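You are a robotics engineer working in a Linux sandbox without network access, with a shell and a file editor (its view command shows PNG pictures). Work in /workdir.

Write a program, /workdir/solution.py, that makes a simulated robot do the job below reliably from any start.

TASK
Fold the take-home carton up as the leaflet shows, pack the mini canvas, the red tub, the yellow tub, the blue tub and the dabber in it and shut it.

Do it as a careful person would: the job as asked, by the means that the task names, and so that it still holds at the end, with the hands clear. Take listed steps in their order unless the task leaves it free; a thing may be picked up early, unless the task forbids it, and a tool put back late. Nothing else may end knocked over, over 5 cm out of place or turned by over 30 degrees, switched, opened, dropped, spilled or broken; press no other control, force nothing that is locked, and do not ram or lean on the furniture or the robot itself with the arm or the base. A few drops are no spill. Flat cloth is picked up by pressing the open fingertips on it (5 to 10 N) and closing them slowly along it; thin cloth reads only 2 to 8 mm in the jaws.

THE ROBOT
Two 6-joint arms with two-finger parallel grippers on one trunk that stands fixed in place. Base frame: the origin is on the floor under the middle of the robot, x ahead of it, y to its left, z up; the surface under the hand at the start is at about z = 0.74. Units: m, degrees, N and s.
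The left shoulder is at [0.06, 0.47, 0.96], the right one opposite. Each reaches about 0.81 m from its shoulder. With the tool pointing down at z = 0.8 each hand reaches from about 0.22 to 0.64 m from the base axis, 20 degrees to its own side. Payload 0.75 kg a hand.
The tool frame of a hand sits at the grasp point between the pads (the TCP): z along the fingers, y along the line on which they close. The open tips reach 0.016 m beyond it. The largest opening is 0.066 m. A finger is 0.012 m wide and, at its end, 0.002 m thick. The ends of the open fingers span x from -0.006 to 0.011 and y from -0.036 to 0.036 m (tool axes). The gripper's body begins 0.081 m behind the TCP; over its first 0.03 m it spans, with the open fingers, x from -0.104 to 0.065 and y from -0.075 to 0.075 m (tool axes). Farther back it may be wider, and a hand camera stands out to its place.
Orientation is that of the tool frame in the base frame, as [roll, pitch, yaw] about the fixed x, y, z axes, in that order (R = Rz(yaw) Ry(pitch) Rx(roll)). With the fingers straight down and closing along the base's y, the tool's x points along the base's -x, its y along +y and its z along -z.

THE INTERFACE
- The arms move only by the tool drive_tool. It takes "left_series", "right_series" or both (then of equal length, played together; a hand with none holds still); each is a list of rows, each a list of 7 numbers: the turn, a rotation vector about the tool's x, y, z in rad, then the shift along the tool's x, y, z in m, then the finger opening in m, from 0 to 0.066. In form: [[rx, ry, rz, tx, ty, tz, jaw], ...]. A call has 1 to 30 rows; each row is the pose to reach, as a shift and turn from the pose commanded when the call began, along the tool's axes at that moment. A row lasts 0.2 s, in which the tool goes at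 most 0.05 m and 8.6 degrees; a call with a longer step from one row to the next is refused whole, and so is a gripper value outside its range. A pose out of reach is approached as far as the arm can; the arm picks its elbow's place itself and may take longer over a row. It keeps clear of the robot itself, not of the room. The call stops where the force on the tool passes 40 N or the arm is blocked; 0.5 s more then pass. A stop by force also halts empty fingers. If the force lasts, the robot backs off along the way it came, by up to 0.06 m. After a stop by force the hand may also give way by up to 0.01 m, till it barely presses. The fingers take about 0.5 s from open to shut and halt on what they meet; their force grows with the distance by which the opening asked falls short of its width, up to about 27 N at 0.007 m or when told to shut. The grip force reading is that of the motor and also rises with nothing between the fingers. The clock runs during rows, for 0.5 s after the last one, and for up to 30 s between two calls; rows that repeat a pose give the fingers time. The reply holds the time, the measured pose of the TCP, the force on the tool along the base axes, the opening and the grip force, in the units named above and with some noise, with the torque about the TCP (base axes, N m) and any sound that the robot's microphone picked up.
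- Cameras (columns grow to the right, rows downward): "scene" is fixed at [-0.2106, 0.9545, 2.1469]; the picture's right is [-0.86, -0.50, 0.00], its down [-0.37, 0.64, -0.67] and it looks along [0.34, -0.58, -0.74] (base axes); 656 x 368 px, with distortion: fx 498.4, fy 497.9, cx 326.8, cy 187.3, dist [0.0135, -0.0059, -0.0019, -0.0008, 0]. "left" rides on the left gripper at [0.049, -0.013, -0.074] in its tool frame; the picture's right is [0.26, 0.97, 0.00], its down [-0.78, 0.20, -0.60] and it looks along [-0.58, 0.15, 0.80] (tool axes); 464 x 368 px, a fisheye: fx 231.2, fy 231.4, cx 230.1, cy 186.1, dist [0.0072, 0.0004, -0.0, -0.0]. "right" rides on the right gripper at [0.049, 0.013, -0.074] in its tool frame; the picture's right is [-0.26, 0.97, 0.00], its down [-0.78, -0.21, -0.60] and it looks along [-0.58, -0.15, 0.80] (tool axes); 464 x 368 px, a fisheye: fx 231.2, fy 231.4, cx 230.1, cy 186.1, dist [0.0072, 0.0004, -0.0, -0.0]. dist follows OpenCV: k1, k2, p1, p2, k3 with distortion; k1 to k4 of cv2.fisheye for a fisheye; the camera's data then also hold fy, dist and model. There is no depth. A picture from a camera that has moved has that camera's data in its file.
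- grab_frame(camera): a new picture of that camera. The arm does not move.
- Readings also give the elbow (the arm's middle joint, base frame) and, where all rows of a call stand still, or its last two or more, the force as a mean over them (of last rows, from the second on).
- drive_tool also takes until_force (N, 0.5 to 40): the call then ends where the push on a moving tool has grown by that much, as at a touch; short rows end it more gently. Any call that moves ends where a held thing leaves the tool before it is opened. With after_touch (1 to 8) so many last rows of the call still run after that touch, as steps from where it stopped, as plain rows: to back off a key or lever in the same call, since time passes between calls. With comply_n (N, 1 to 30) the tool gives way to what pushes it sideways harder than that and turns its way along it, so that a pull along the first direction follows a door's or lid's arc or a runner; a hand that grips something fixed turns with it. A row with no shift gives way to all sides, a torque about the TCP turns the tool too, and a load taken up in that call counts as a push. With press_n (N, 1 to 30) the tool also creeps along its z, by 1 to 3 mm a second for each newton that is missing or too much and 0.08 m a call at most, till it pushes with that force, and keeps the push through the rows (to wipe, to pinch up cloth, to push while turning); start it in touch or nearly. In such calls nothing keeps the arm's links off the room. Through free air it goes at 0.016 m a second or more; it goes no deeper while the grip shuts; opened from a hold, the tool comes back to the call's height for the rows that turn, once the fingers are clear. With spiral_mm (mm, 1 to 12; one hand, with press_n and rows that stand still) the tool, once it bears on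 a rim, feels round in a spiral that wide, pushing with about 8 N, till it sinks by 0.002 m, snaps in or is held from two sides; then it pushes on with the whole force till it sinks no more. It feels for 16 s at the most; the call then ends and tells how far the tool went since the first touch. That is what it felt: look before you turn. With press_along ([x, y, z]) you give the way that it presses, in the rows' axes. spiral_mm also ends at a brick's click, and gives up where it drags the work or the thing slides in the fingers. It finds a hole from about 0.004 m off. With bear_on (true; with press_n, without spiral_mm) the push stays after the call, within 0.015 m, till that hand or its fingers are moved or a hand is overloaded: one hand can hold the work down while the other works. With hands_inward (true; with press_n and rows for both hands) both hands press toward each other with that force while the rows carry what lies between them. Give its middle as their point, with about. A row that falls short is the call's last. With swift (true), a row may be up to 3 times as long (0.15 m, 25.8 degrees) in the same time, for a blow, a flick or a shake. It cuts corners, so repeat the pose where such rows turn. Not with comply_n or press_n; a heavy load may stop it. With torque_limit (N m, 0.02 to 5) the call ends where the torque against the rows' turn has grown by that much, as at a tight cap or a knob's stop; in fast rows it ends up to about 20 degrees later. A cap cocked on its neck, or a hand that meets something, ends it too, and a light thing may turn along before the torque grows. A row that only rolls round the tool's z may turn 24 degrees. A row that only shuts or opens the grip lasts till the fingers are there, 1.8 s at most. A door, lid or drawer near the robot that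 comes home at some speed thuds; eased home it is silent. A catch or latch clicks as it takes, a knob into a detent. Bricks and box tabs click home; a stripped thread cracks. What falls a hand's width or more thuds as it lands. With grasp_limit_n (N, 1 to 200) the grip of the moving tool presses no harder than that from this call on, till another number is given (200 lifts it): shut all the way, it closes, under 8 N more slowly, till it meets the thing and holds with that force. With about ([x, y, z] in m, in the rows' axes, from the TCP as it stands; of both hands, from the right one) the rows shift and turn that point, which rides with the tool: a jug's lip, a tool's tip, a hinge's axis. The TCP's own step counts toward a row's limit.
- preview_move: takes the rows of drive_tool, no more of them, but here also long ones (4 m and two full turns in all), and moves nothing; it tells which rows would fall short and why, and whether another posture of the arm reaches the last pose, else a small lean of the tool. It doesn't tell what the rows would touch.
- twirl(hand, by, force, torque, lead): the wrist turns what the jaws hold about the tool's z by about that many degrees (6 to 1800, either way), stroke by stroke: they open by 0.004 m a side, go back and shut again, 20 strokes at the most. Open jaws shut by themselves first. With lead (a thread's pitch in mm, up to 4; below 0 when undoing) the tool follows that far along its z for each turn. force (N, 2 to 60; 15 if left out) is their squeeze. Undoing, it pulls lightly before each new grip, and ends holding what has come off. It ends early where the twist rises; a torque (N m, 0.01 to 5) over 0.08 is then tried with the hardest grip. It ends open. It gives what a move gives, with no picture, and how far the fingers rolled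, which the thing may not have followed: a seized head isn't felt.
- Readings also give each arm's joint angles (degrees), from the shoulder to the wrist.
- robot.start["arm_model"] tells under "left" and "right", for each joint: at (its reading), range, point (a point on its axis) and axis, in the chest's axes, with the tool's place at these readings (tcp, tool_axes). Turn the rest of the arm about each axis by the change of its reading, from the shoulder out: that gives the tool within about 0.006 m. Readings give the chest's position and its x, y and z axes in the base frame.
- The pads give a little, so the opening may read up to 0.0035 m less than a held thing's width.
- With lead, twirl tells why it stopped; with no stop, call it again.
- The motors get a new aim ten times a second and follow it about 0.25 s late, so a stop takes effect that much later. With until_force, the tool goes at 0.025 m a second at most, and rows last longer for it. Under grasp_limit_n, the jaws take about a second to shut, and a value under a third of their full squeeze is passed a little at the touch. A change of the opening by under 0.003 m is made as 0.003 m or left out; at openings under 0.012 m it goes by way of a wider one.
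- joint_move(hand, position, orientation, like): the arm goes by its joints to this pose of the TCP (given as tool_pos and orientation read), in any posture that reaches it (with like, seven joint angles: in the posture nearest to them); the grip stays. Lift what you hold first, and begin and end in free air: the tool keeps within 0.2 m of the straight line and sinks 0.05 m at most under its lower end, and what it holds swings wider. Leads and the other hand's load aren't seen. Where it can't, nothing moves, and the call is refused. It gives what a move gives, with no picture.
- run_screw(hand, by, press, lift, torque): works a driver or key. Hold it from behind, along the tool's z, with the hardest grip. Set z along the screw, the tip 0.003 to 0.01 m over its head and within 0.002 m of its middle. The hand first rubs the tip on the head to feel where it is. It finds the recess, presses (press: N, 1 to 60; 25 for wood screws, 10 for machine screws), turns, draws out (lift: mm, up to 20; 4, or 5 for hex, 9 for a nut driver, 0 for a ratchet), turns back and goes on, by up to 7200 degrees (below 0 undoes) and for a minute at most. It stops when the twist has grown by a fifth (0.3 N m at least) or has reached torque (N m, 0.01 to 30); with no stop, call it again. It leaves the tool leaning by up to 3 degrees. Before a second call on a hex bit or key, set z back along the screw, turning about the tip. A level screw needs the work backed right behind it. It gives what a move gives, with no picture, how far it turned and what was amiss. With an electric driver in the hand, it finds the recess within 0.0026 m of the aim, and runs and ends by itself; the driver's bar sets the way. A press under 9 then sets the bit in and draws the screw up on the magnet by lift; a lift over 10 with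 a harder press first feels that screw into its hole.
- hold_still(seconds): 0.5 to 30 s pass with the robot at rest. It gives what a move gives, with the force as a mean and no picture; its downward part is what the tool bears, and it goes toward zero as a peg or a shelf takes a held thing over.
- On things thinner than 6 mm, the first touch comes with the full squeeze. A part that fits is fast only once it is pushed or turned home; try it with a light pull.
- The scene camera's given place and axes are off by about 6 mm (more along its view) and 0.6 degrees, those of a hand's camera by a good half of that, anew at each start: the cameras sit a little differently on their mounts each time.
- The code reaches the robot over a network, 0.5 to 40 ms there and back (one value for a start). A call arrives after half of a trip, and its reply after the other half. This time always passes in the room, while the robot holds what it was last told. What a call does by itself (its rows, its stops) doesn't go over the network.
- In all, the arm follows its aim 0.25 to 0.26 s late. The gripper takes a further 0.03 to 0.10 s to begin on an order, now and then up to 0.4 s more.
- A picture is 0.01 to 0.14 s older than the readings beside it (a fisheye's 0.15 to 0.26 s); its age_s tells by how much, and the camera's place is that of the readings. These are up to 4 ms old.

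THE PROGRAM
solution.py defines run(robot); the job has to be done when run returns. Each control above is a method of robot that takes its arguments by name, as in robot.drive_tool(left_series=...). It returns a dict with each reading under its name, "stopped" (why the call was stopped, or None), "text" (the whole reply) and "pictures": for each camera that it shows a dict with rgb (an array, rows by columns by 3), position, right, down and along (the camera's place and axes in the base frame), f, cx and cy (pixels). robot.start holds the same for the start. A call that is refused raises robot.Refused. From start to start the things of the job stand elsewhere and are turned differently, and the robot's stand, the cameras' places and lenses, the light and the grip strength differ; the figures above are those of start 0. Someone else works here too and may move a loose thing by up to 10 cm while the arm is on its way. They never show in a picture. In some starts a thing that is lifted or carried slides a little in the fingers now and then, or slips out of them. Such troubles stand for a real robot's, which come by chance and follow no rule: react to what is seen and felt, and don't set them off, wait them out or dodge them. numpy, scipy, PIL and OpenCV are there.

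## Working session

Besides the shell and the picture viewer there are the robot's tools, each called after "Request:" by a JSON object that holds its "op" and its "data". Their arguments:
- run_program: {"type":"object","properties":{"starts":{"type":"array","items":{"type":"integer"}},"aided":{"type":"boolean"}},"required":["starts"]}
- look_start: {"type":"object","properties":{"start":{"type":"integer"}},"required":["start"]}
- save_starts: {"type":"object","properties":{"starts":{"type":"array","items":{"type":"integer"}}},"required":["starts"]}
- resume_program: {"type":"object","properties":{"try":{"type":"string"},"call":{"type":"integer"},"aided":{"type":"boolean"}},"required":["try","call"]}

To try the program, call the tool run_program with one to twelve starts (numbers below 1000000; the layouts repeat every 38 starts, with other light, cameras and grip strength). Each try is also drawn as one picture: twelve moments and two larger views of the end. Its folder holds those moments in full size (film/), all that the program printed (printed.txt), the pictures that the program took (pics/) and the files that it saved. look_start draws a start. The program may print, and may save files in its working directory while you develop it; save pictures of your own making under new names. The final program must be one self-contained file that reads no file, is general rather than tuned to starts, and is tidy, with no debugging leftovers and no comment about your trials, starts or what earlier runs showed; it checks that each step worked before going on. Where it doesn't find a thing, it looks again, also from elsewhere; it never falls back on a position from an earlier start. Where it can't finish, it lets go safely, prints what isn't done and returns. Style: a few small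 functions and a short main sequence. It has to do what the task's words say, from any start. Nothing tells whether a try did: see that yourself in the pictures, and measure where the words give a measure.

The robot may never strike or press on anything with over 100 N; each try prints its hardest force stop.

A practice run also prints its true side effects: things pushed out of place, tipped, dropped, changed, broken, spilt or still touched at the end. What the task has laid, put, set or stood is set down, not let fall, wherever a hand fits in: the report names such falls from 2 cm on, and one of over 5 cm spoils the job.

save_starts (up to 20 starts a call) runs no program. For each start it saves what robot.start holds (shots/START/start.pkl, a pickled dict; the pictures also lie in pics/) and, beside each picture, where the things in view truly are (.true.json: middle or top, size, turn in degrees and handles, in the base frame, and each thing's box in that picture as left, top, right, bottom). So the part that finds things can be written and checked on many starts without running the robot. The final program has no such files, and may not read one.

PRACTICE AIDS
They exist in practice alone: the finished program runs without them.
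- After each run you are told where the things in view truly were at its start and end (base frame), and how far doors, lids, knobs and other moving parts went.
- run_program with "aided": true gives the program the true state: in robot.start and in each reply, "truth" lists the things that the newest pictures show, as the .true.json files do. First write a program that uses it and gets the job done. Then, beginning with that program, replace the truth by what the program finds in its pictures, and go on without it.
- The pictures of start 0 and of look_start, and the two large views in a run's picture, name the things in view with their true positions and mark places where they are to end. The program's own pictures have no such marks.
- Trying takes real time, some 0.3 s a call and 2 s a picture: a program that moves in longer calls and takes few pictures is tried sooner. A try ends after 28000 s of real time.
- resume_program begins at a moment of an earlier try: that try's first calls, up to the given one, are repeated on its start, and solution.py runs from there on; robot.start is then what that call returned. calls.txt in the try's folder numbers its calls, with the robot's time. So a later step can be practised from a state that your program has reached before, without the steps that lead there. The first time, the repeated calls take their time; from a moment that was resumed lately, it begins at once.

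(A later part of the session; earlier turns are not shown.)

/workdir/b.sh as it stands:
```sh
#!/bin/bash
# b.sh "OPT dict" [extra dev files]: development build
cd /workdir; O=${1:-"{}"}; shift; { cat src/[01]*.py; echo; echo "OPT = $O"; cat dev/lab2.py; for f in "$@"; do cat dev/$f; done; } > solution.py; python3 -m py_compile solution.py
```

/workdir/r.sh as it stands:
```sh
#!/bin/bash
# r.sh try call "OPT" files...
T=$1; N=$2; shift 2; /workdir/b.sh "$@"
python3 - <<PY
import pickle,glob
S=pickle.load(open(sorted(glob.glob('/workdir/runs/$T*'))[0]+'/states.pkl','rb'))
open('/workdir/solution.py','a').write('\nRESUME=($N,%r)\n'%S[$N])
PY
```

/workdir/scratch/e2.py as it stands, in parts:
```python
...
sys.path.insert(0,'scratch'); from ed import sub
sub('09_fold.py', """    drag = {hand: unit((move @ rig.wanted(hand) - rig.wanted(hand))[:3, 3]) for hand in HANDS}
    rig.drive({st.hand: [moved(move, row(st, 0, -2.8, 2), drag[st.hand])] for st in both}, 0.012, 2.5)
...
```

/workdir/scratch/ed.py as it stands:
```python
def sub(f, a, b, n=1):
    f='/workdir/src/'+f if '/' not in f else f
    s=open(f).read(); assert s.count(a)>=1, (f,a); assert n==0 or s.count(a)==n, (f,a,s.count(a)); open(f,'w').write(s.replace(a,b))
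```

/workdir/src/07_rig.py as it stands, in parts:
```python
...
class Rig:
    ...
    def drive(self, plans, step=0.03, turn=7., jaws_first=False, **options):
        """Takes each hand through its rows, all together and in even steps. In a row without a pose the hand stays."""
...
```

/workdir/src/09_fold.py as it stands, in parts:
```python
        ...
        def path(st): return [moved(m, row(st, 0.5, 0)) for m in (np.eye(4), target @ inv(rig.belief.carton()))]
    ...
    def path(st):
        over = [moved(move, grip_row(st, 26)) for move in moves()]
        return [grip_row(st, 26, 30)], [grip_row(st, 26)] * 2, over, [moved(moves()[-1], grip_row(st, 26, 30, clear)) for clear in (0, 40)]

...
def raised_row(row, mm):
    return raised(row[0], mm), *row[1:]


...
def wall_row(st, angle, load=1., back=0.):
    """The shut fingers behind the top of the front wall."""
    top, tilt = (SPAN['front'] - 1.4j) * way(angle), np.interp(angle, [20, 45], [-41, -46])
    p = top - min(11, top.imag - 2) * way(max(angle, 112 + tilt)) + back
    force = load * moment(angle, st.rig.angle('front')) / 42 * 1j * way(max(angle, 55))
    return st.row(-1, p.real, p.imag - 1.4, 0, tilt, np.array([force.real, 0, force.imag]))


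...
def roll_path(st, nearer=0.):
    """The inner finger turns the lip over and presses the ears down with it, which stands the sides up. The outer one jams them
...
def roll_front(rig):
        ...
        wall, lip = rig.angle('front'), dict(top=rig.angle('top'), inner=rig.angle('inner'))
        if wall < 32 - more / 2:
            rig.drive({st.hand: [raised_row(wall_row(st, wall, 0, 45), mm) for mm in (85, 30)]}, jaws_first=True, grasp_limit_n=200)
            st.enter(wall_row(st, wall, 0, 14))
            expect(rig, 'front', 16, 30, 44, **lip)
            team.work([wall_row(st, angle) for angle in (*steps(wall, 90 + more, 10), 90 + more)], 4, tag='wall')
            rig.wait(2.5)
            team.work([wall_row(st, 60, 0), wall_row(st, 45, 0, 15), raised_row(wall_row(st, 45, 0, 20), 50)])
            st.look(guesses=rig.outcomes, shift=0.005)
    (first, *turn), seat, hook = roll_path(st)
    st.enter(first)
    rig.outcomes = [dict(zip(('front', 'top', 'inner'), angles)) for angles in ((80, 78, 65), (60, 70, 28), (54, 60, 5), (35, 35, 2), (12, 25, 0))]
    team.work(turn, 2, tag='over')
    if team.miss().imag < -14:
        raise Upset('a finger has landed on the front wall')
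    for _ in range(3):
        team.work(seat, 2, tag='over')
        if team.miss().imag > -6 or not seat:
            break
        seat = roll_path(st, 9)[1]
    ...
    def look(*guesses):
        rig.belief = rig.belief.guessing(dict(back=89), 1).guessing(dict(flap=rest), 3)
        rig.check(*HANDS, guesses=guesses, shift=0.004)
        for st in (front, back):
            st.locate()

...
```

```bash
cd /workdir; python3 - <<'E'
import sys
sys.path.insert(0,'scratch')
from ed import sub
sub('09_fold.py', """            st.look(guesses=rig.outcomes, shift=0.005)
    (first, *turn), seat, hook = roll_path(st)
""", """            st.look(guesses=rig.outcomes, shift=0.005)
            rig.drive({st.hand: [raised_row(wall_row(st, 45, 0, 45), 40)]})
    (first, *turn), seat, hook = roll_path(st)
""")
E
cat scratch/sh.sh; scratch/sh.sh 077_start255 265 330 | cut -c1-220 | head -80
```

```text
#!/bin/bash
awk -v a=$2 -v b=$3 '/^== mark/{on=($3>=a && $3<b)} on' /workdir/runs/$1*/log.txt | cut -c1-${4:-210}
== mark 265 front
ACT front roll_front 10.3
 stances front r along 0 lean 0 tilt 0 side -1 score 12.2; front l along 0 lean 0 tilt 30 side -1 score 10.3;
 see 268 rl 0.83 0.84x233 0.83x404 top-14 inner+11
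 see 272 r 0.85 0.85x223 top-13 inner+10
 #276 wall /14 | r [-0 -124  32] e[0 2 8] F[5 -4 -4] gap 0.0/26 | hold 25 | front=52 top=56 inner=1 | [0.427, -0.104, 0.741] 16.0 0
 #277 wall /14 | r [ 0 -105  36] e[0 -2 -2] F[9 -6 -1] gap 0.0/26 | hold 27 | front=80 top=53 fearL=89 fearR=88 | [0.427, -0.104, 0.741] 16.0 0
 #278 wall /14 | r [ 0 -100  36] e[0 -2 -2] F[8 -6 -2] gap 0.0/26 | hold 29 | front=89 top=49 fearL=100 fearR=100 | [0.427, -0.104, 0.741] 16.0 0
 see 281 r 0.68 0.68x104 front+9 inner+13
 #284 over /14 | r [-6 -116  47] e[-5 9 -2] F[-3 1 3] gap 57.1/0 | hold 25 | front=38 top=52 fearL=75 fearR=76 | [0.427, -0.104, 0.741] 16.0 0
 #285 over /14 | r [ 1 -107  47] e[1 -9 -1] F[3 -6 -1] gap 48.4/4 | hold 25 | front=50 top=48 | [0.427, -0.104, 0.741] 16.0 0
   !! 286 stopped in row 1 (right hand): the held thing left the tool; 
 #287 over /14 | r [ 2 -103  46] e[2 -11 -3] F[11 -6 -6] gap 39.5/3 | hold 23 | front=61 top=29 inner=-2 fearL=79 fearR=80 | [0.428, -0.104, 0.741] 16.0 0
 #288 over /14 | r [-5 -100  34] e[-4 -11 -12] F[-1 -3 -5] gap 30.0/2 | hold 23 | top=38 | [0.428, -0.104, 0.741] 16.0 0
 #289 over /14 | r [-5 -93 34] e[-4 -6 -11] F[-1 -6 -6] gap 26.9/4 | hold 24 | front=74 top=33 fearL=84 fearR=85 | [0.428, -0.104, 0.741] 16.0 0
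 #290 over /14 | r [-7 -82 38] e[-6 3 -7] F[9 -11 -8] gap 30.5/8 | hold 27 | front=96 top=6 inner=-4 fearL=112 sideR=74 fearR=114 | [0.427, -0.104, 0.742] 16.0 0
 #291 over /14 | r [-1 -69 66] e[-0 14 16] F[-7 -13  3] gap 45.9/9 | hold 25 | front=109 top=-7 inner=-3 fearL=151 sideR=62 fearR=151 | [0.428, -0.104, 0.741] 16.0 0
 #293 over /14 | r [2 -66 64] e[3 17 17] F[-2 -6 6] gap 38.9/4 | hold 23 | top=-4 inner=-5 fearL=145 sideR=59 fearR=145 | [0.428, -0.103, 0.741] 16.0 0
 #294 over /14 | r [1 -90 41] e[1 -6 -2] F[-9 -4 1] gap 28.6/1 | hold 25 | front=81 top=7 inner=-1 fearL=85 sideR=64 fearR=85 | [0.428, -0.103, 0.741] 16.0 0
 #295 over /14 | r [-8 -86 13] e[-7 -3 -10] F[-11 -6  7] gap 29.4/2 | hold 22 | front=84 | [0.428, -0.103, 0.741] 16.0 0
 #296 over /14 | r [1 -85 13] e[1 -2 9] F[-19 -10 22] gap 30.2/4 | hold 26 | | [0.43, -0.101, 0.741] 17.0 0
 #297 over /14 | r [2 -84 13] e[3 -2 10] F[-21 -11 22] gap 30.2/4 | hold 24 | | [0.431, -0.101, 0.741] 18.0 0
 #298 pinch /14 | r [5 -89 13] e[5 1 11] F[4 1 14] gap 17.4/5 | hold 23 | front=89 top=-3 inner=-4 fearL=89 fearR=89 | [0.431, -0.101, 0.741] 18.0 0
 #299 jaw 12.9 0.0 /14 | r [5 -91 13] e[5 -0 11] F[3 0 13] gap 13.7/4 | hold 22 | | [0.431, -0.101, 0.741] 18.0 0
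 #300 jaw 9.8 0.0 /15 | r [5 -93 13] e[6 -0 11] F[5 -1 12] gap 10.6/4 | hold 24 | | [0.431, -0.101, 0.741] 18.0 0
 #301 jaw 6.7 0.0 /15 | r [5 -96 13] e[6 -3 11] F[2 -2 10] gap 7.0/4 | hold 24 | front=82 top=4 inner=-1 fearL=86 fearR=86 | [0.431, -0.101, 0.741] 18.0 0
 #302 jaw 7.4 0.0 /15 | r [5 -97 13] e[6 -3 11] F[2 -2 10] gap 7.0/4 | hold 25 | | [0.431, -0.101, 0.741] 18.0 0
 #303 jaw 4.2 0.0 /15 | r [6 -97 13] e[6 -4 11] F[5 -2 11] gap 5.6/4 | hold 24 | | [0.431, -0.101, 0.741] 18.0 0
 #304 jaw 7.4 0.0 /15 | r [5 -96 13] e[6 -3 11] F[-2 -2 8] gap 7.3/0 | hold 25 | | [0.431, -0.101, 0.741] 18.0 0
 #305 up /15 | r [-1 -95 84] e[-1 -1 -3] F[-0 -0 -5] gap 65.5/0 | hold 25 | front=62 top=19 inner=1 | [0.431, -0.101, 0.741] 18.0 0
 see 306 r 0.67 0.67x207 front-7 top+14 inner-4 fearL-10 sideR+12 fearR-10
 see 310 lr 0.80 0.82x193 0.80x430 front-5 top+13 inner-6 fearL-8 sideR+8 fearR-10
  -> 310 t=447 [ 0.43  -0.103] 17 front=55(60) top=32(19) inner=-5(1) fearL=77(85) sideR=73(64) fearR=75(85)  
== mark 310 front
 here -4.0; (-1,0,1) -4.1 (-1,-1,1) -4.1 (-2,0,1) -4.1 (-1,0,2) -4.0 (0,0,2) -4.0 (0,-1,2) -4.0 (0,1,2) -4.0 (-1,1,2) -4.0 (-1,1,1) -4.7 (-2,1,2) -4.0 (-1,2,2) -4.0 (0,2,2) -4.0 (1,2,2) -4.4 (0,2,3) -4.1 (0,3,2
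ACT front crease_lip -4.0
 stances front r along 0 lean 0 tilt 26 side -1 score -4.0;
 see 314 r 0.63 0.63x193 front-5 top+13 inner-6 sideL+11 fearL-7 sideR+8 fearR-9
 see 314 r 0.63 0.63x192 front-5 top+13 inner-6 sideL+11 fearL-7 sideR+8 fearR-9
 #319 grip | r [-2 -125  37] e[-2 -2 -2] F[0 -0 5] gap 3.4/14 | front=56 top=32 sideL=64 | [0.43, -0.101, 0.742] 18.0 0
 #320 down | r [-2 -145  5] e[-2 -3 -2] F[2 -0 6] gap 4.2/14 | front=6 top=76 | [0.43, -0.101, 0.742] 18.0 0
 #321 bend | r [-2 -147  4] e[-1 -4 -3] F[-10 -4  9] gap 3.4/14 | front=2 top=99 inner=10 | [0.431, -0.101, 0.742] 18.0 0
 see 326 lr 0.86 0.89x43 0.86x214 top+10 inner-9 sideL+11 sideR+6
  -> 326 t=479 [ 0.43  -0.103] 17 front=15(18) top=65(55) inner=-8(1) sideL=75(64) fearL=83(85) sideR=70(64) fearR=84(85)  
== mark 326 front
ACT front roll_front 9.6
 stances front r along 0 lean -8 tilt 0 side -1 score 12.2; front l along 0 lean 0 tilt 30 side 1 score 9.6;
 see 329 rl 0.75 0.73x283 0.75x475 top+5 inner-6 sideL+10 bearR+4
 see 333 r 0.74 0.74x284 top+4 inner-5 sideL+9
 #337 wall /11 | r [-4 -123  34] e[1 3 10] F[11 -4 -3] gap 0.0/25 | hold 28 | front=57 top=55 inner=1 | [0.433, -0.104, 0.741] 18.0 0
 #338 wall /11 | r [-5 -104  35] e[0 -1 -3] F[11 -6 0] gap 0.0/26 | hold 25 | front=84 top=51 fearL=98 fearR=98 | [0.433, -0.104, 0.741] 18.0 0
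 #339 wall /11 | r [-7 -100  37] e[-2 -2 -2] F[9 -6 -5] gap 0.0/26 | hold 26 | front=91 top=48 sideL=66 fearL=109 fearR=109 | [0.433, -0.104, 0.741] 18.0 0
 see 342 r 0.73 0.73x123 front-5 top+14 inner-5 sideL+7
 #345 over /11 | r [-5 -122  52] e[-0 5 2] F[1 -2 4] gap 56.0/0 | hold 23 | front=37 top=52 fearL=85 fearR=85 | [0.434, -0.104, 0.741] 18.0 0
 #346 over /11 | r [-2 -124  50] e[3 -26  1] F[-8 -14 11] gap 48.2/0 | hold 27 | | [0.434, -0.103, 0.741] 19.0 0
 #347 over /11 | r [-2 -84 65] e[3 9 15] F[3 -5 9] gap 39.5/0 | hold 24 | front=96 top=-1 inner=-5 fearL=104 fearR=104 | [0.435, -0.103, 0.741] 19.0 0
UPSET 347 a finger has landed on the front wall
 see 352 lr 0.90 0.92x173 0.90x357 
  -> 352 t=514 [ 0.429 -0.089] 18 front=44(43) top=31(32) inner=-2(1) sideL=68(67)  
```

```bash
cd /workdir; grep -n "OPT" dev/lab2.py | cut -c1-200; ./r.sh 077_start255 265 "dict(log=1,until=2600,upto='pack')"; grep -n "Step\|steps" src/11_job.py | head -20
```

```text
6:SIM = globals().get('SIM'); OPT = globals().get('OPT', {})
41:        if SIM: return OPT.get('looks') and SIM.frames.extend(cv2.resize(v.rgb, OPT['view']['size']) for v in views)
58:            if wrong and OPT.get('mend'): best.__dict__.update({k: v for k, v in best.guessing(wrong, 3).__dict__.items() if k in 'xP'})
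66:        if not OPT.get('log', 1): return
75:        if SIM and OPT.get('touch'): print('      ', SIM.touch())
76:        if SIM and OPT.get('view'): SIM.view(**{**VIEW, **OPT['view']}, tag=tag)
78:    late = not isinstance(step, str) and g.robot.clock > OPT.get('until', 1e9)
80:    if OPT.get('upto') == step or late: raise KeyboardInterrupt
85:    if SIM: return pickle.dump((SIM.state(), pickle.dumps(d)), open(f"/workdir/scratch/marks/{OPT.get('id', 'a')}{g.robot.n}.pkl", 'wb'))
94:    g.camera = {h: _revive(Camera, c) for h, c in d['camera'].items()}; g.belief = _revive(Belief, {'tipped': False, **_grown(d['belief']), 'views': None}); g.robot = r; r.rig = g; r.n = st[0]; g.o
95:    g.bars = {x: x.keep for st in STAGES for x in st if (x.what, x.name) in d.get('done', []) and x.name != OPT.get('redo')}
103:                if SIM and OPT.get('first'):
104:                    g.step = [any(x.name == OPT['first'] for x in st) for st in STAGES].index(True); setup(g)
105:                    g.bars = {x: -99 for x in itertools.takewhile(lambda x: x.name != OPT['first'], STAGES[g.step])}
109:                if k == 3 and OPT.get('nopack'): continue
38:Step = collections.namedtuple('Step', 'what name action progress aim least keep home')
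39:STAGES = [[*(Step('the sides', name, stand, stood, 76, 70, 68, (0.39, -0.11, 5)) for name in ('sideR', 'sideL')),
40:           *(Step('the ears', name, turn_in, Rig.angle, 60, 55, 45, (0.385, -0.07, 6)) for name in ('fearR', 'fearL')),
41:           *(Step('the ears', name, turn_in, Rig.angle, 84, 76, 0, (0.385, -0.07, 6)) for name in ('bearR', 'bearL')),
42:           Step('the front wall', 'front', make_front, rolled, 1, 1, 0, (0.4, -0.08, 0))],
43:          [Step('the back wall', name, turn_in, Rig.angle, 80, 74, 70, (0.385, -0.085, 0)) for name in ('bearR', 'bearL')],
44:          [Step('the back wall', 'back', fold_back, Rig.angle, 28, 24, 20, (0.39, -0.135, -1)),
45:           *(Step('the wings', name, stand, Rig.angle, 88, 85, 80, (0.39, -0.135, -1)) for name in ('wingR', 'wingL')),
46:           Step('the flap', 'flap', stand, Rig.angle, 55, 50, 40, (0.39, -0.135, -1))],
47:          [Step('the ' + name, name, pack, packed, 1, 1, 1, (0.385, -0.085, 0)) for name in PLACES],
48:          [Step('the lid', 'lid', shut, closed, 85, 83, 0, (0.385, -0.085, 0))]]
```

```bash
cd /workdir; cat src/11_job.py
```

```text
# ---------------------------------------------------------------- The job

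GOOD, MOVE_COST, HOPELESS = 4, 2.5, -14

# For each flap the hand that folds it. Then, for lifting it and for laying it over: places along the crease for that hand,
# places for the other hand, and how far inside the crease that one holds.
FLAPS = dict(side=('right', ([-15], [-15, 0, 15], 134), ([-45, -60, -25], [40, 20, 60], 114)),
             wing=('left', ([220], [205, 190], 132), ([280, 295, 260], [195, 215, 175], 108)),
             flap=('left', ([0], [0, -20, 20], 145), ([0], [0], 145)),
             front=('right', ([0], [0, -20, 20], 140), ([-30, -45, -10], [55, 35, 75], 120)))


def stand(rig, name):
    """The next action toward standing a flap up."""
    hand, *places = FLAPS[name.rstrip('LR')]
    action, (alongs, *hold) = (lay, places[1]) if rig.angle(name) > 38 else (lift, places[0])
    return action(rig, name, hand, alongs, (name, *hold))


def turn_in(rig, name):
    return fold_ear(rig, name, 'right' if name.startswith('fear') else 'left')


def make_front(rig, name):
    wall, lip = rig.angle(name), rig.angle('top', 'inner')
    if wall + lip < 36:
        return stand(rig, name)
    return crease_lip(rig) if lip < 42 - 6 * rig.tried['crease_lip'] else roll_front(rig)


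def stood(rig, name): return rig.angle(name) + 10 * (max(rig.angle(ear + name[-1]) for ear in ('fear', 'bear')) > 30)
def rolled(rig, name): return bool(rig.locked) or rig.tried['squeezed'] > 3 and rig.angle(name, 'top', 'inner') > 250
def closed(rig, name): return bool(rig.tried['pressed']) * min(rig.angle('back', name) - 90, rig.angle('back') + 4, rig.angle('flap') + 50)


# A step takes actions till its progress reaches aim, or after some repeats least. It is taken up again if its progress
# falls below keep before its stage is over. home is where the carton best lies for it.
Step = collections.namedtuple('Step', 'what name action progress aim least keep home')
STAGES = [[*(Step('the sides', name, stand, stood, 76, 70, 68, (0.39, -0.11, 5)) for name in ('sideR', 'sideL')),
           *(Step('the ears', name, turn_in, Rig.angle, 60, 55, 45, (0.385, -0.07, 6)) for name in ('fearR', 'fearL')),
           *(Step('the ears', name, turn_in, Rig.angle, 84, 76, 0, (0.385, -0.07, 6)) for name in ('bearR', 'bearL')),
           Step('the front wall', 'front', make_front, rolled, 1, 1, 0, (0.4, -0.08, 0))],
          [Step('the back wall', name, turn_in, Rig.angle, 80, 74, 70, (0.385, -0.085, 0)) for name in ('bearR', 'bearL')],
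          [Step('the back wall', 'back', fold_back, Rig.angle, 28, 24, 20, (0.39, -0.135, -1)),
           *(Step('the wings', name, stand, Rig.angle, 88, 85, 80, (0.39, -0.135, -1)) for name in ('wingR', 'wingL')),
           Step('the flap', 'flap', stand, Rig.angle, 55, 50, 40, (0.39, -0.135, -1))],
          [Step('the ' + name, name, pack, packed, 1, 1, 1, (0.385, -0.085, 0)) for name in PLACES],
          [Step('the lid', 'lid', shut, closed, 85, 83, 0, (0.385, -0.085, 0))]]


def survey(rig):
    """Finds the blank, the table's edge and the boards."""
    views = views_from(rig, STATIONS[1]) + views_from(rig, STATIONS[0])
    for hand, camera in rig.camera.items():
        camera.tint = table_tint([view for view in views if view.hand == hand])
    T = find(views[:2], carton_shape(fold({})), np.array([0.43, -0.1, TABLE_Z]), 0.2, range(-48, 49, 4), 0.005)[1]
    rig.belief = rig.belief.placed(T)
    if not rig.adopt(views, [rig.belief]):
        recover(rig)
    rig.near_edge, rig.width = table_edge(views), table_width(views)
    rig.far_edge = max(rig.far_edge, rig.belief.points()[:, 0].max() + 0.01)
    for view in views[2:]:
        score, T = find([view], [('laden_board', BOARD)], [0.48, 0, TABLE_Z] + 0.41 * OUTWARD[view.hand], 0.22, range(0, 180, 6), 0.004, rig.over_table)
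        print(f' board {score:.2f}', T[:2, 3].round(3), round(yaw_of(T)), 'edge', round(rig.near_edge, 3)) #dev
        rig.boards += [T] * int(score > 0.25)


def suspected(rig, T):
    """The states in which the last action may have left a carton that lies at about T."""
    loose = rig.belief.placed(T, 0.008).guessing(rig.belief.angles(), 2.5)
    return [loose.guessing(outcome).guessing(rig.locked, 1.5) for outcome in (*filter(None, rig.outcomes), {})]


def recover(rig):
    """Gets both hands clear, and finds the carton again from one station after another."""
    rig.retreat()
    for station in STATIONS[1:] + STATIONS[:1]:
        try:
            if rig.on_lid:
                rig.let_up()
            views, was = views_from(rig, station), rig.belief.carton()
        except Upset:
            rig.retreat()
            continue
        T = find(views, carton_shape(fold(rig.belief.angles(), rig.belief.tipped)), was[:3, 3], 0.15, yaw_of(was) + np.arange(-48, 49, 4), 0.005)[1]
        beliefs = suspected(rig, was) + suspected(rig, T)
        rocked = [belief.guessing(dict(tipped=not belief.tipped)) for belief in beliefs if belief.angles()['back'] > 20 and not rig.inside]
        if rig.adopt(views, beliefs + rocked):
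            rig.belief = rig.belief.mended(views, rig.locked)
            return
    raise GaveUp("the carton can't be made out")


def review(rig):
    """Lifts the hands off the carton and looks at what has become of it."""
    for hand in sorted(rig.free(), key=lambda hand: norm(rig.arm[hand].push)):
        rig.withdraw([hand])
    views = rig.views(HANDS)
    if not rig.adopt(views, suspected(rig, rig.belief.carton())):
        raise Upset('the carton does not look as expected')
    before = rig.belief.angles() #dev
    rig.belief = rig.belief.mended(views, rig.locked)
    for n in HINGES: abs(before[n] - rig.angle(n)) > 6 and print('MENDED', n, round(before[n]), round(rig.angle(n)), rig.truth.get(n, {}).get('now')) #dev
    if rig.on_lid:
        rig.let_up()
        rig.check(*HANDS, guesses=({}, dict(tipped=True)), shift=0.004)


def perform(rig, plan):
    rig.doing = plan.__name__
    try:
        next(plan, None)
        if rig.outcomes:
            review(rig)
    except Upset as why:
        print('UPSET', rig.robot.n, why) #dev
        recover(rig)
    rig.report() #dev
    rig.tried[rig.doing] += bool(rig.outcomes)
    rig.outcomes = []


def rating(rig, plan):
    rig.doing = plan.__name__
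    return next(plan)


def move_carton(rig, target):
    if rig.belief.tipped:
        return set_on_base(rig)
    return (carry if max(rig.angle('sideL'), rig.angle('sideR')) > 55 else slide)(rig, target)


def better_place(rig, step, score):
    """A place near the step's home where its next action would go clearly better than here, if there is one.
    Where room is short, the card may nudge a board."""
    real, here = rig.belief, rig.belief.carton()
    card, home = apply(inv(here), as_worked(rig, step.name if step.action is stand else None).points()[::5]), np.array([max(step.home[0], rig.near_edge + 0.09), *step.home[1:]])
    def at(cell): return on_table(*home + np.multiply(cell, [0.02, 0.02, 10]))
    def fits(T): return T[0, 3] > rig.near_edge + 0.05 and apply(T, card)[:, 0].max() < rig.far_edge
    def crowding(T): return max(0, 6 - min(rig.off_boards(apply(between(here, T, t), card)) for t in (0.6, 1))) / 5

    prices = {cell: crowding(at(cell)) for cell in itertools.product(range(-2, 4), range(-5, 6), range(-3, 4)) if fits(at(cell))}
    cells, values, best = [cell for cell in prices if prices[cell] < 4.5], {}, (0, 0, 0)
    while cells and len(values) < (10 if max(score, values.get(best, score)) > -1 else 30) and values.get(best, -np.inf) < GOOD:
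        cell = min(cells, key=lambda cell: norm(np.subtract(cell, best)) + 0.3 * norm(cell) + 0.4 * prices[cell])
        cells.remove(cell)
        rig.belief = real.placed(at(cell))
        value, rig.belief = rating(rig, step.action(rig, step.name)) - prices[cell], real
        values[cell] = min(value, rating(rig, move_carton(rig, at(cell))) + GOOD) if value > score + MOVE_COST else value
        best = max(values, key=values.get)
    print(f' here {score:.1f};', *(f'{cell} {value:.1f}'.replace(', ', ',') for cell, value in values.items())) #dev
    return at(best) if values.get(best, -np.inf) > score + MOVE_COST else None


def attempt(rig, step):
    """Takes a step's next action, after moving the carton if the arms can't do it well where it lies."""
    for enough in (GOOD - MOVE_COST,) * 2 + (-3, -6, HOPELESS, HOPELESS, -np.inf):
        mark(rig, step) #dev
        plan = step.action(rig, step.name)
        score = rating(rig, plan) - rig.tried['fell short']
        target = better_place(rig, step, score) if score < enough else None
        if target is None:
            break
        move = move_carton(rig, target)
        rating(rig, move)
        print('MOVE', move.__name__, target[:2, 3].round(3), round(yaw_of(target))) #dev
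        perform(rig, move)
        rig.tried['fell short'] = 0
    if score < HOPELESS:
        raise GaveUp(f'the hands have no way to get at {step.what}')
    print('ACT', step.name, plan.__name__, round(score, 1)) #dev
    perform(rig, plan)


def work_through(rig, stage):
    """Works at the first step of a stage that is not done, or has come undone, till none is left."""
    tried = collections.defaultdict(collections.Counter)
    while True:
        step = next((step for step in stage if step.progress(rig, step.name) < rig.bars.get(step, step.aim)), None)
        rig.bars.update({done: done.keep for done in stage[:stage.index(step) if step else None]})
        if step is None:
            return
        rig.tried = tried[step]
        if rig.tried['attempts'] >= 20:
            raise GaveUp(f'{step.what} failed time after time')
        rig.tried['attempts'] += 1
        attempt(rig, step)
        rig.bars[step] = np.interp(rig.tried[rig.doing], [1, 3], [step.aim, step.least])


def stand_back(rig):
    """Puts back whatever is still held, and parks the hands."""
    try:
        for hand, arm in rig.arm.items():
            if arm.load:
                rig.travel({hand: raised(arm.load.taken_at, 50)})
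                set_down(rig, hand, arm.load.taken_at)
        rig.withdraw()
        rig.travel({})
    except Upset:
        rig.retreat()


def run(robot):
    rig = Rig(robot)
    try:
        survey(rig)
        for stage in STAGES:
            work_through(rig, stage)
            rig.locked = TRAY
    except (GaveUp, Upset) as why:
        to_do = (step.what for stage in STAGES for step in stage if rig.bars.get(step) != step.keep)
        print(f'Stopped: {why}. Not done:', ', '.join(dict.fromkeys(to_do)))
    stand_back(rig)
```

```bash
cd /workdir; sed -n 76,82p dev/lab2.py | cut -c1-200; ./r.sh 077_start255 265 "dict(log=1,until=430)"
```

```text
        if SIM and OPT.get('view'): SIM.view(**{**VIEW, **OPT['view']}, tag=tag)
def mark(g, step):
    late = not isinstance(step, str) and g.robot.clock > OPT.get('until', 1e9)
    if not isinstance(step, str): g.step = [any(x is step for x in st) for st in STAGES].index(True); step = step.name
    if OPT.get('upto') == step or late: raise KeyboardInterrupt
    print(f'== mark {g.robot.n} {step}')
    d = {k: v for k, v in g.__dict__.items() if k not in ('robot', 'arm', 'belief', 'camera', 'bars')}
```

Request:
{"op": "resume_program", "data": {"try": "077_start255", "call": 265, "aided": true}}

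```text
start 255: the program ran to its end; ended at 462 s after 56 calls; force stops 0; side effects: none; picture: runs/081_start255/film.png
truly, at the start (base frame, m): take-home carton middle [0.366, -0.195, 0.741], turned -4.0 degrees; mini canvas middle [0.503, -0.476, 0.754], turned -76.0 degrees; take-home carton inside top [0.367, -0.193, 0.743], turned -4.0 degrees; red tub middle [0.413, 0.407, 0.756], turned -148.0 degrees; yellow tub middle [0.451, 0.346, 0.756], turned -108.0 degrees; blue tub middle [0.49, 0.285, 0.756], turned -68.0 degrees; dabber middle [0.39, -0.5, 0.754], turned 14.0 degrees; take-home carton lid middle [0.383, 0.041, 0.741], turned to 0.0 degrees (shut 90.0, open 0.0); take-home carton left lid wing middle [0.278, 0.052, 0.741], turned to 0.0 degrees (shut 90.0, open 0.0); take-home carton lid flap middle [0.391, 0.152, 0.741], turned to 0.0 degrees (shut 90.0, open 0.0); take-home carton right lid wing middle [0.489, 0.037, 0.741], turned to 0.0 degrees (shut 90.0, open 0.0); take-home carton back wall middle [0.375, -0.074, 0.741], turned to -0.0 degrees (shut 90.0, open 0.0); take-home carton right side middle [0.482, -0.203, 0.741], turned to 0.0 degrees (shut 90.0, open 0.0); take-home carton left back ear middle [0.26, -0.067, 0.741], turned to 0.0 degrees (shut 90.0, open 0.0); take-home carton front wall middle [0.358, -0.315, 0.741], turned to -0.0 degrees (shut 90.0, open 0.0); take-home carton right front ear middle [0.473, -0.325, 0.741], turned to -0.0 degrees (shut 90.0, open 0.0)
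truly, at the end (base frame, m): take-home carton middle [0.427, -0.102, 0.742], turned 16.0 degrees; mini canvas middle [0.503, -0.476, 0.754], turned -76.0 degrees; take-home carton inside top [0.426, -0.1, 0.743], turned 16.0 degrees; red tub middle [0.413, 0.407, 0.756], turned -148.0 degrees; yellow tub middle [0.451, 0.346, 0.756], turned -108.0 degrees; blue tub middle [0.49, 0.285, 0.756], turned -68.0 degrees; dabber middle [0.39, -0.5, 0.754], turned 14.0 degrees; take-home carton wall top middle [0.453, -0.192, 0.79], turned to 80.0 degrees (shut 90.0, open 0.0); take-home carton inner wall middle [0.452, -0.188, 0.767], turned to 99.1 degrees (shut 90.0, open 0.0); take-home carton front wall middle [0.454, -0.195, 0.766], turned to 89.5 degrees (shut 90.0, open 0.0); take-home carton right back ear middle [0.464, 0.003, 0.766], turned to 96.5 degrees (shut 90.0, open 0.0); take-home carton left back ear middle [0.339, -0.034, 0.766], turned to 96.7 degrees (shut 90.0, open 0.0); take-home carton back wall middle [0.393, 0.014, 0.741], turned to -0.0 degrees (shut 90.0, open 0.0); take-home carton left front ear middle [0.393, -0.209, 0.766], turned to 89.6 degrees (shut 90.0, open 0.0); take-home carton right side middle [0.515, -0.076, 0.766], turned to 88.8 degrees (shut 90.0, open 0.0); take-home carton left side middle [0.339, -0.128, 0.766], turned to 88.8 degrees (shut 90.0, open 0.0)
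truly, parts that move: take-home carton lid turns from 90 (shut) to 0 (open) degrees: 0 at the start, -0.1 to 0 on the way, 0 at the end; take-home carton left lid wing turns from 90 (shut) to 0 (open) degrees: 0 at the start, 0 to 0 on the way, 0 at the end; take-home carton lid flap turns from 90 (shut) to 0 (open) degrees: 0 at the start, 0 to 0 on the way, 0 at the end; take-home carton right lid wing turns from 90 (shut) to 0 (open) degrees: 0 at the start, 0 to 0 on the way, 0 at the end; take-home carton back wall turns from 90 (shut) to 0 (open) degrees: -0 at the start, -0.7 to 0.3 on the way, -0 at the end; take-home carton right side turns from 90 (shut) to 0 (open) degrees: 0 at the start, 0 to 141.9 on the way, 88.8 at the end; take-home carton left back ear turns from 90 (shut) to 0 (open) degrees: 0 at the start, -12.6 to 172 on the way, 96.7 at the end; take-home carton front wall turns from 90 (shut) to 0 (open) degrees: -0 at the start, -0 to 91 on the way, 89.5 at the end
```

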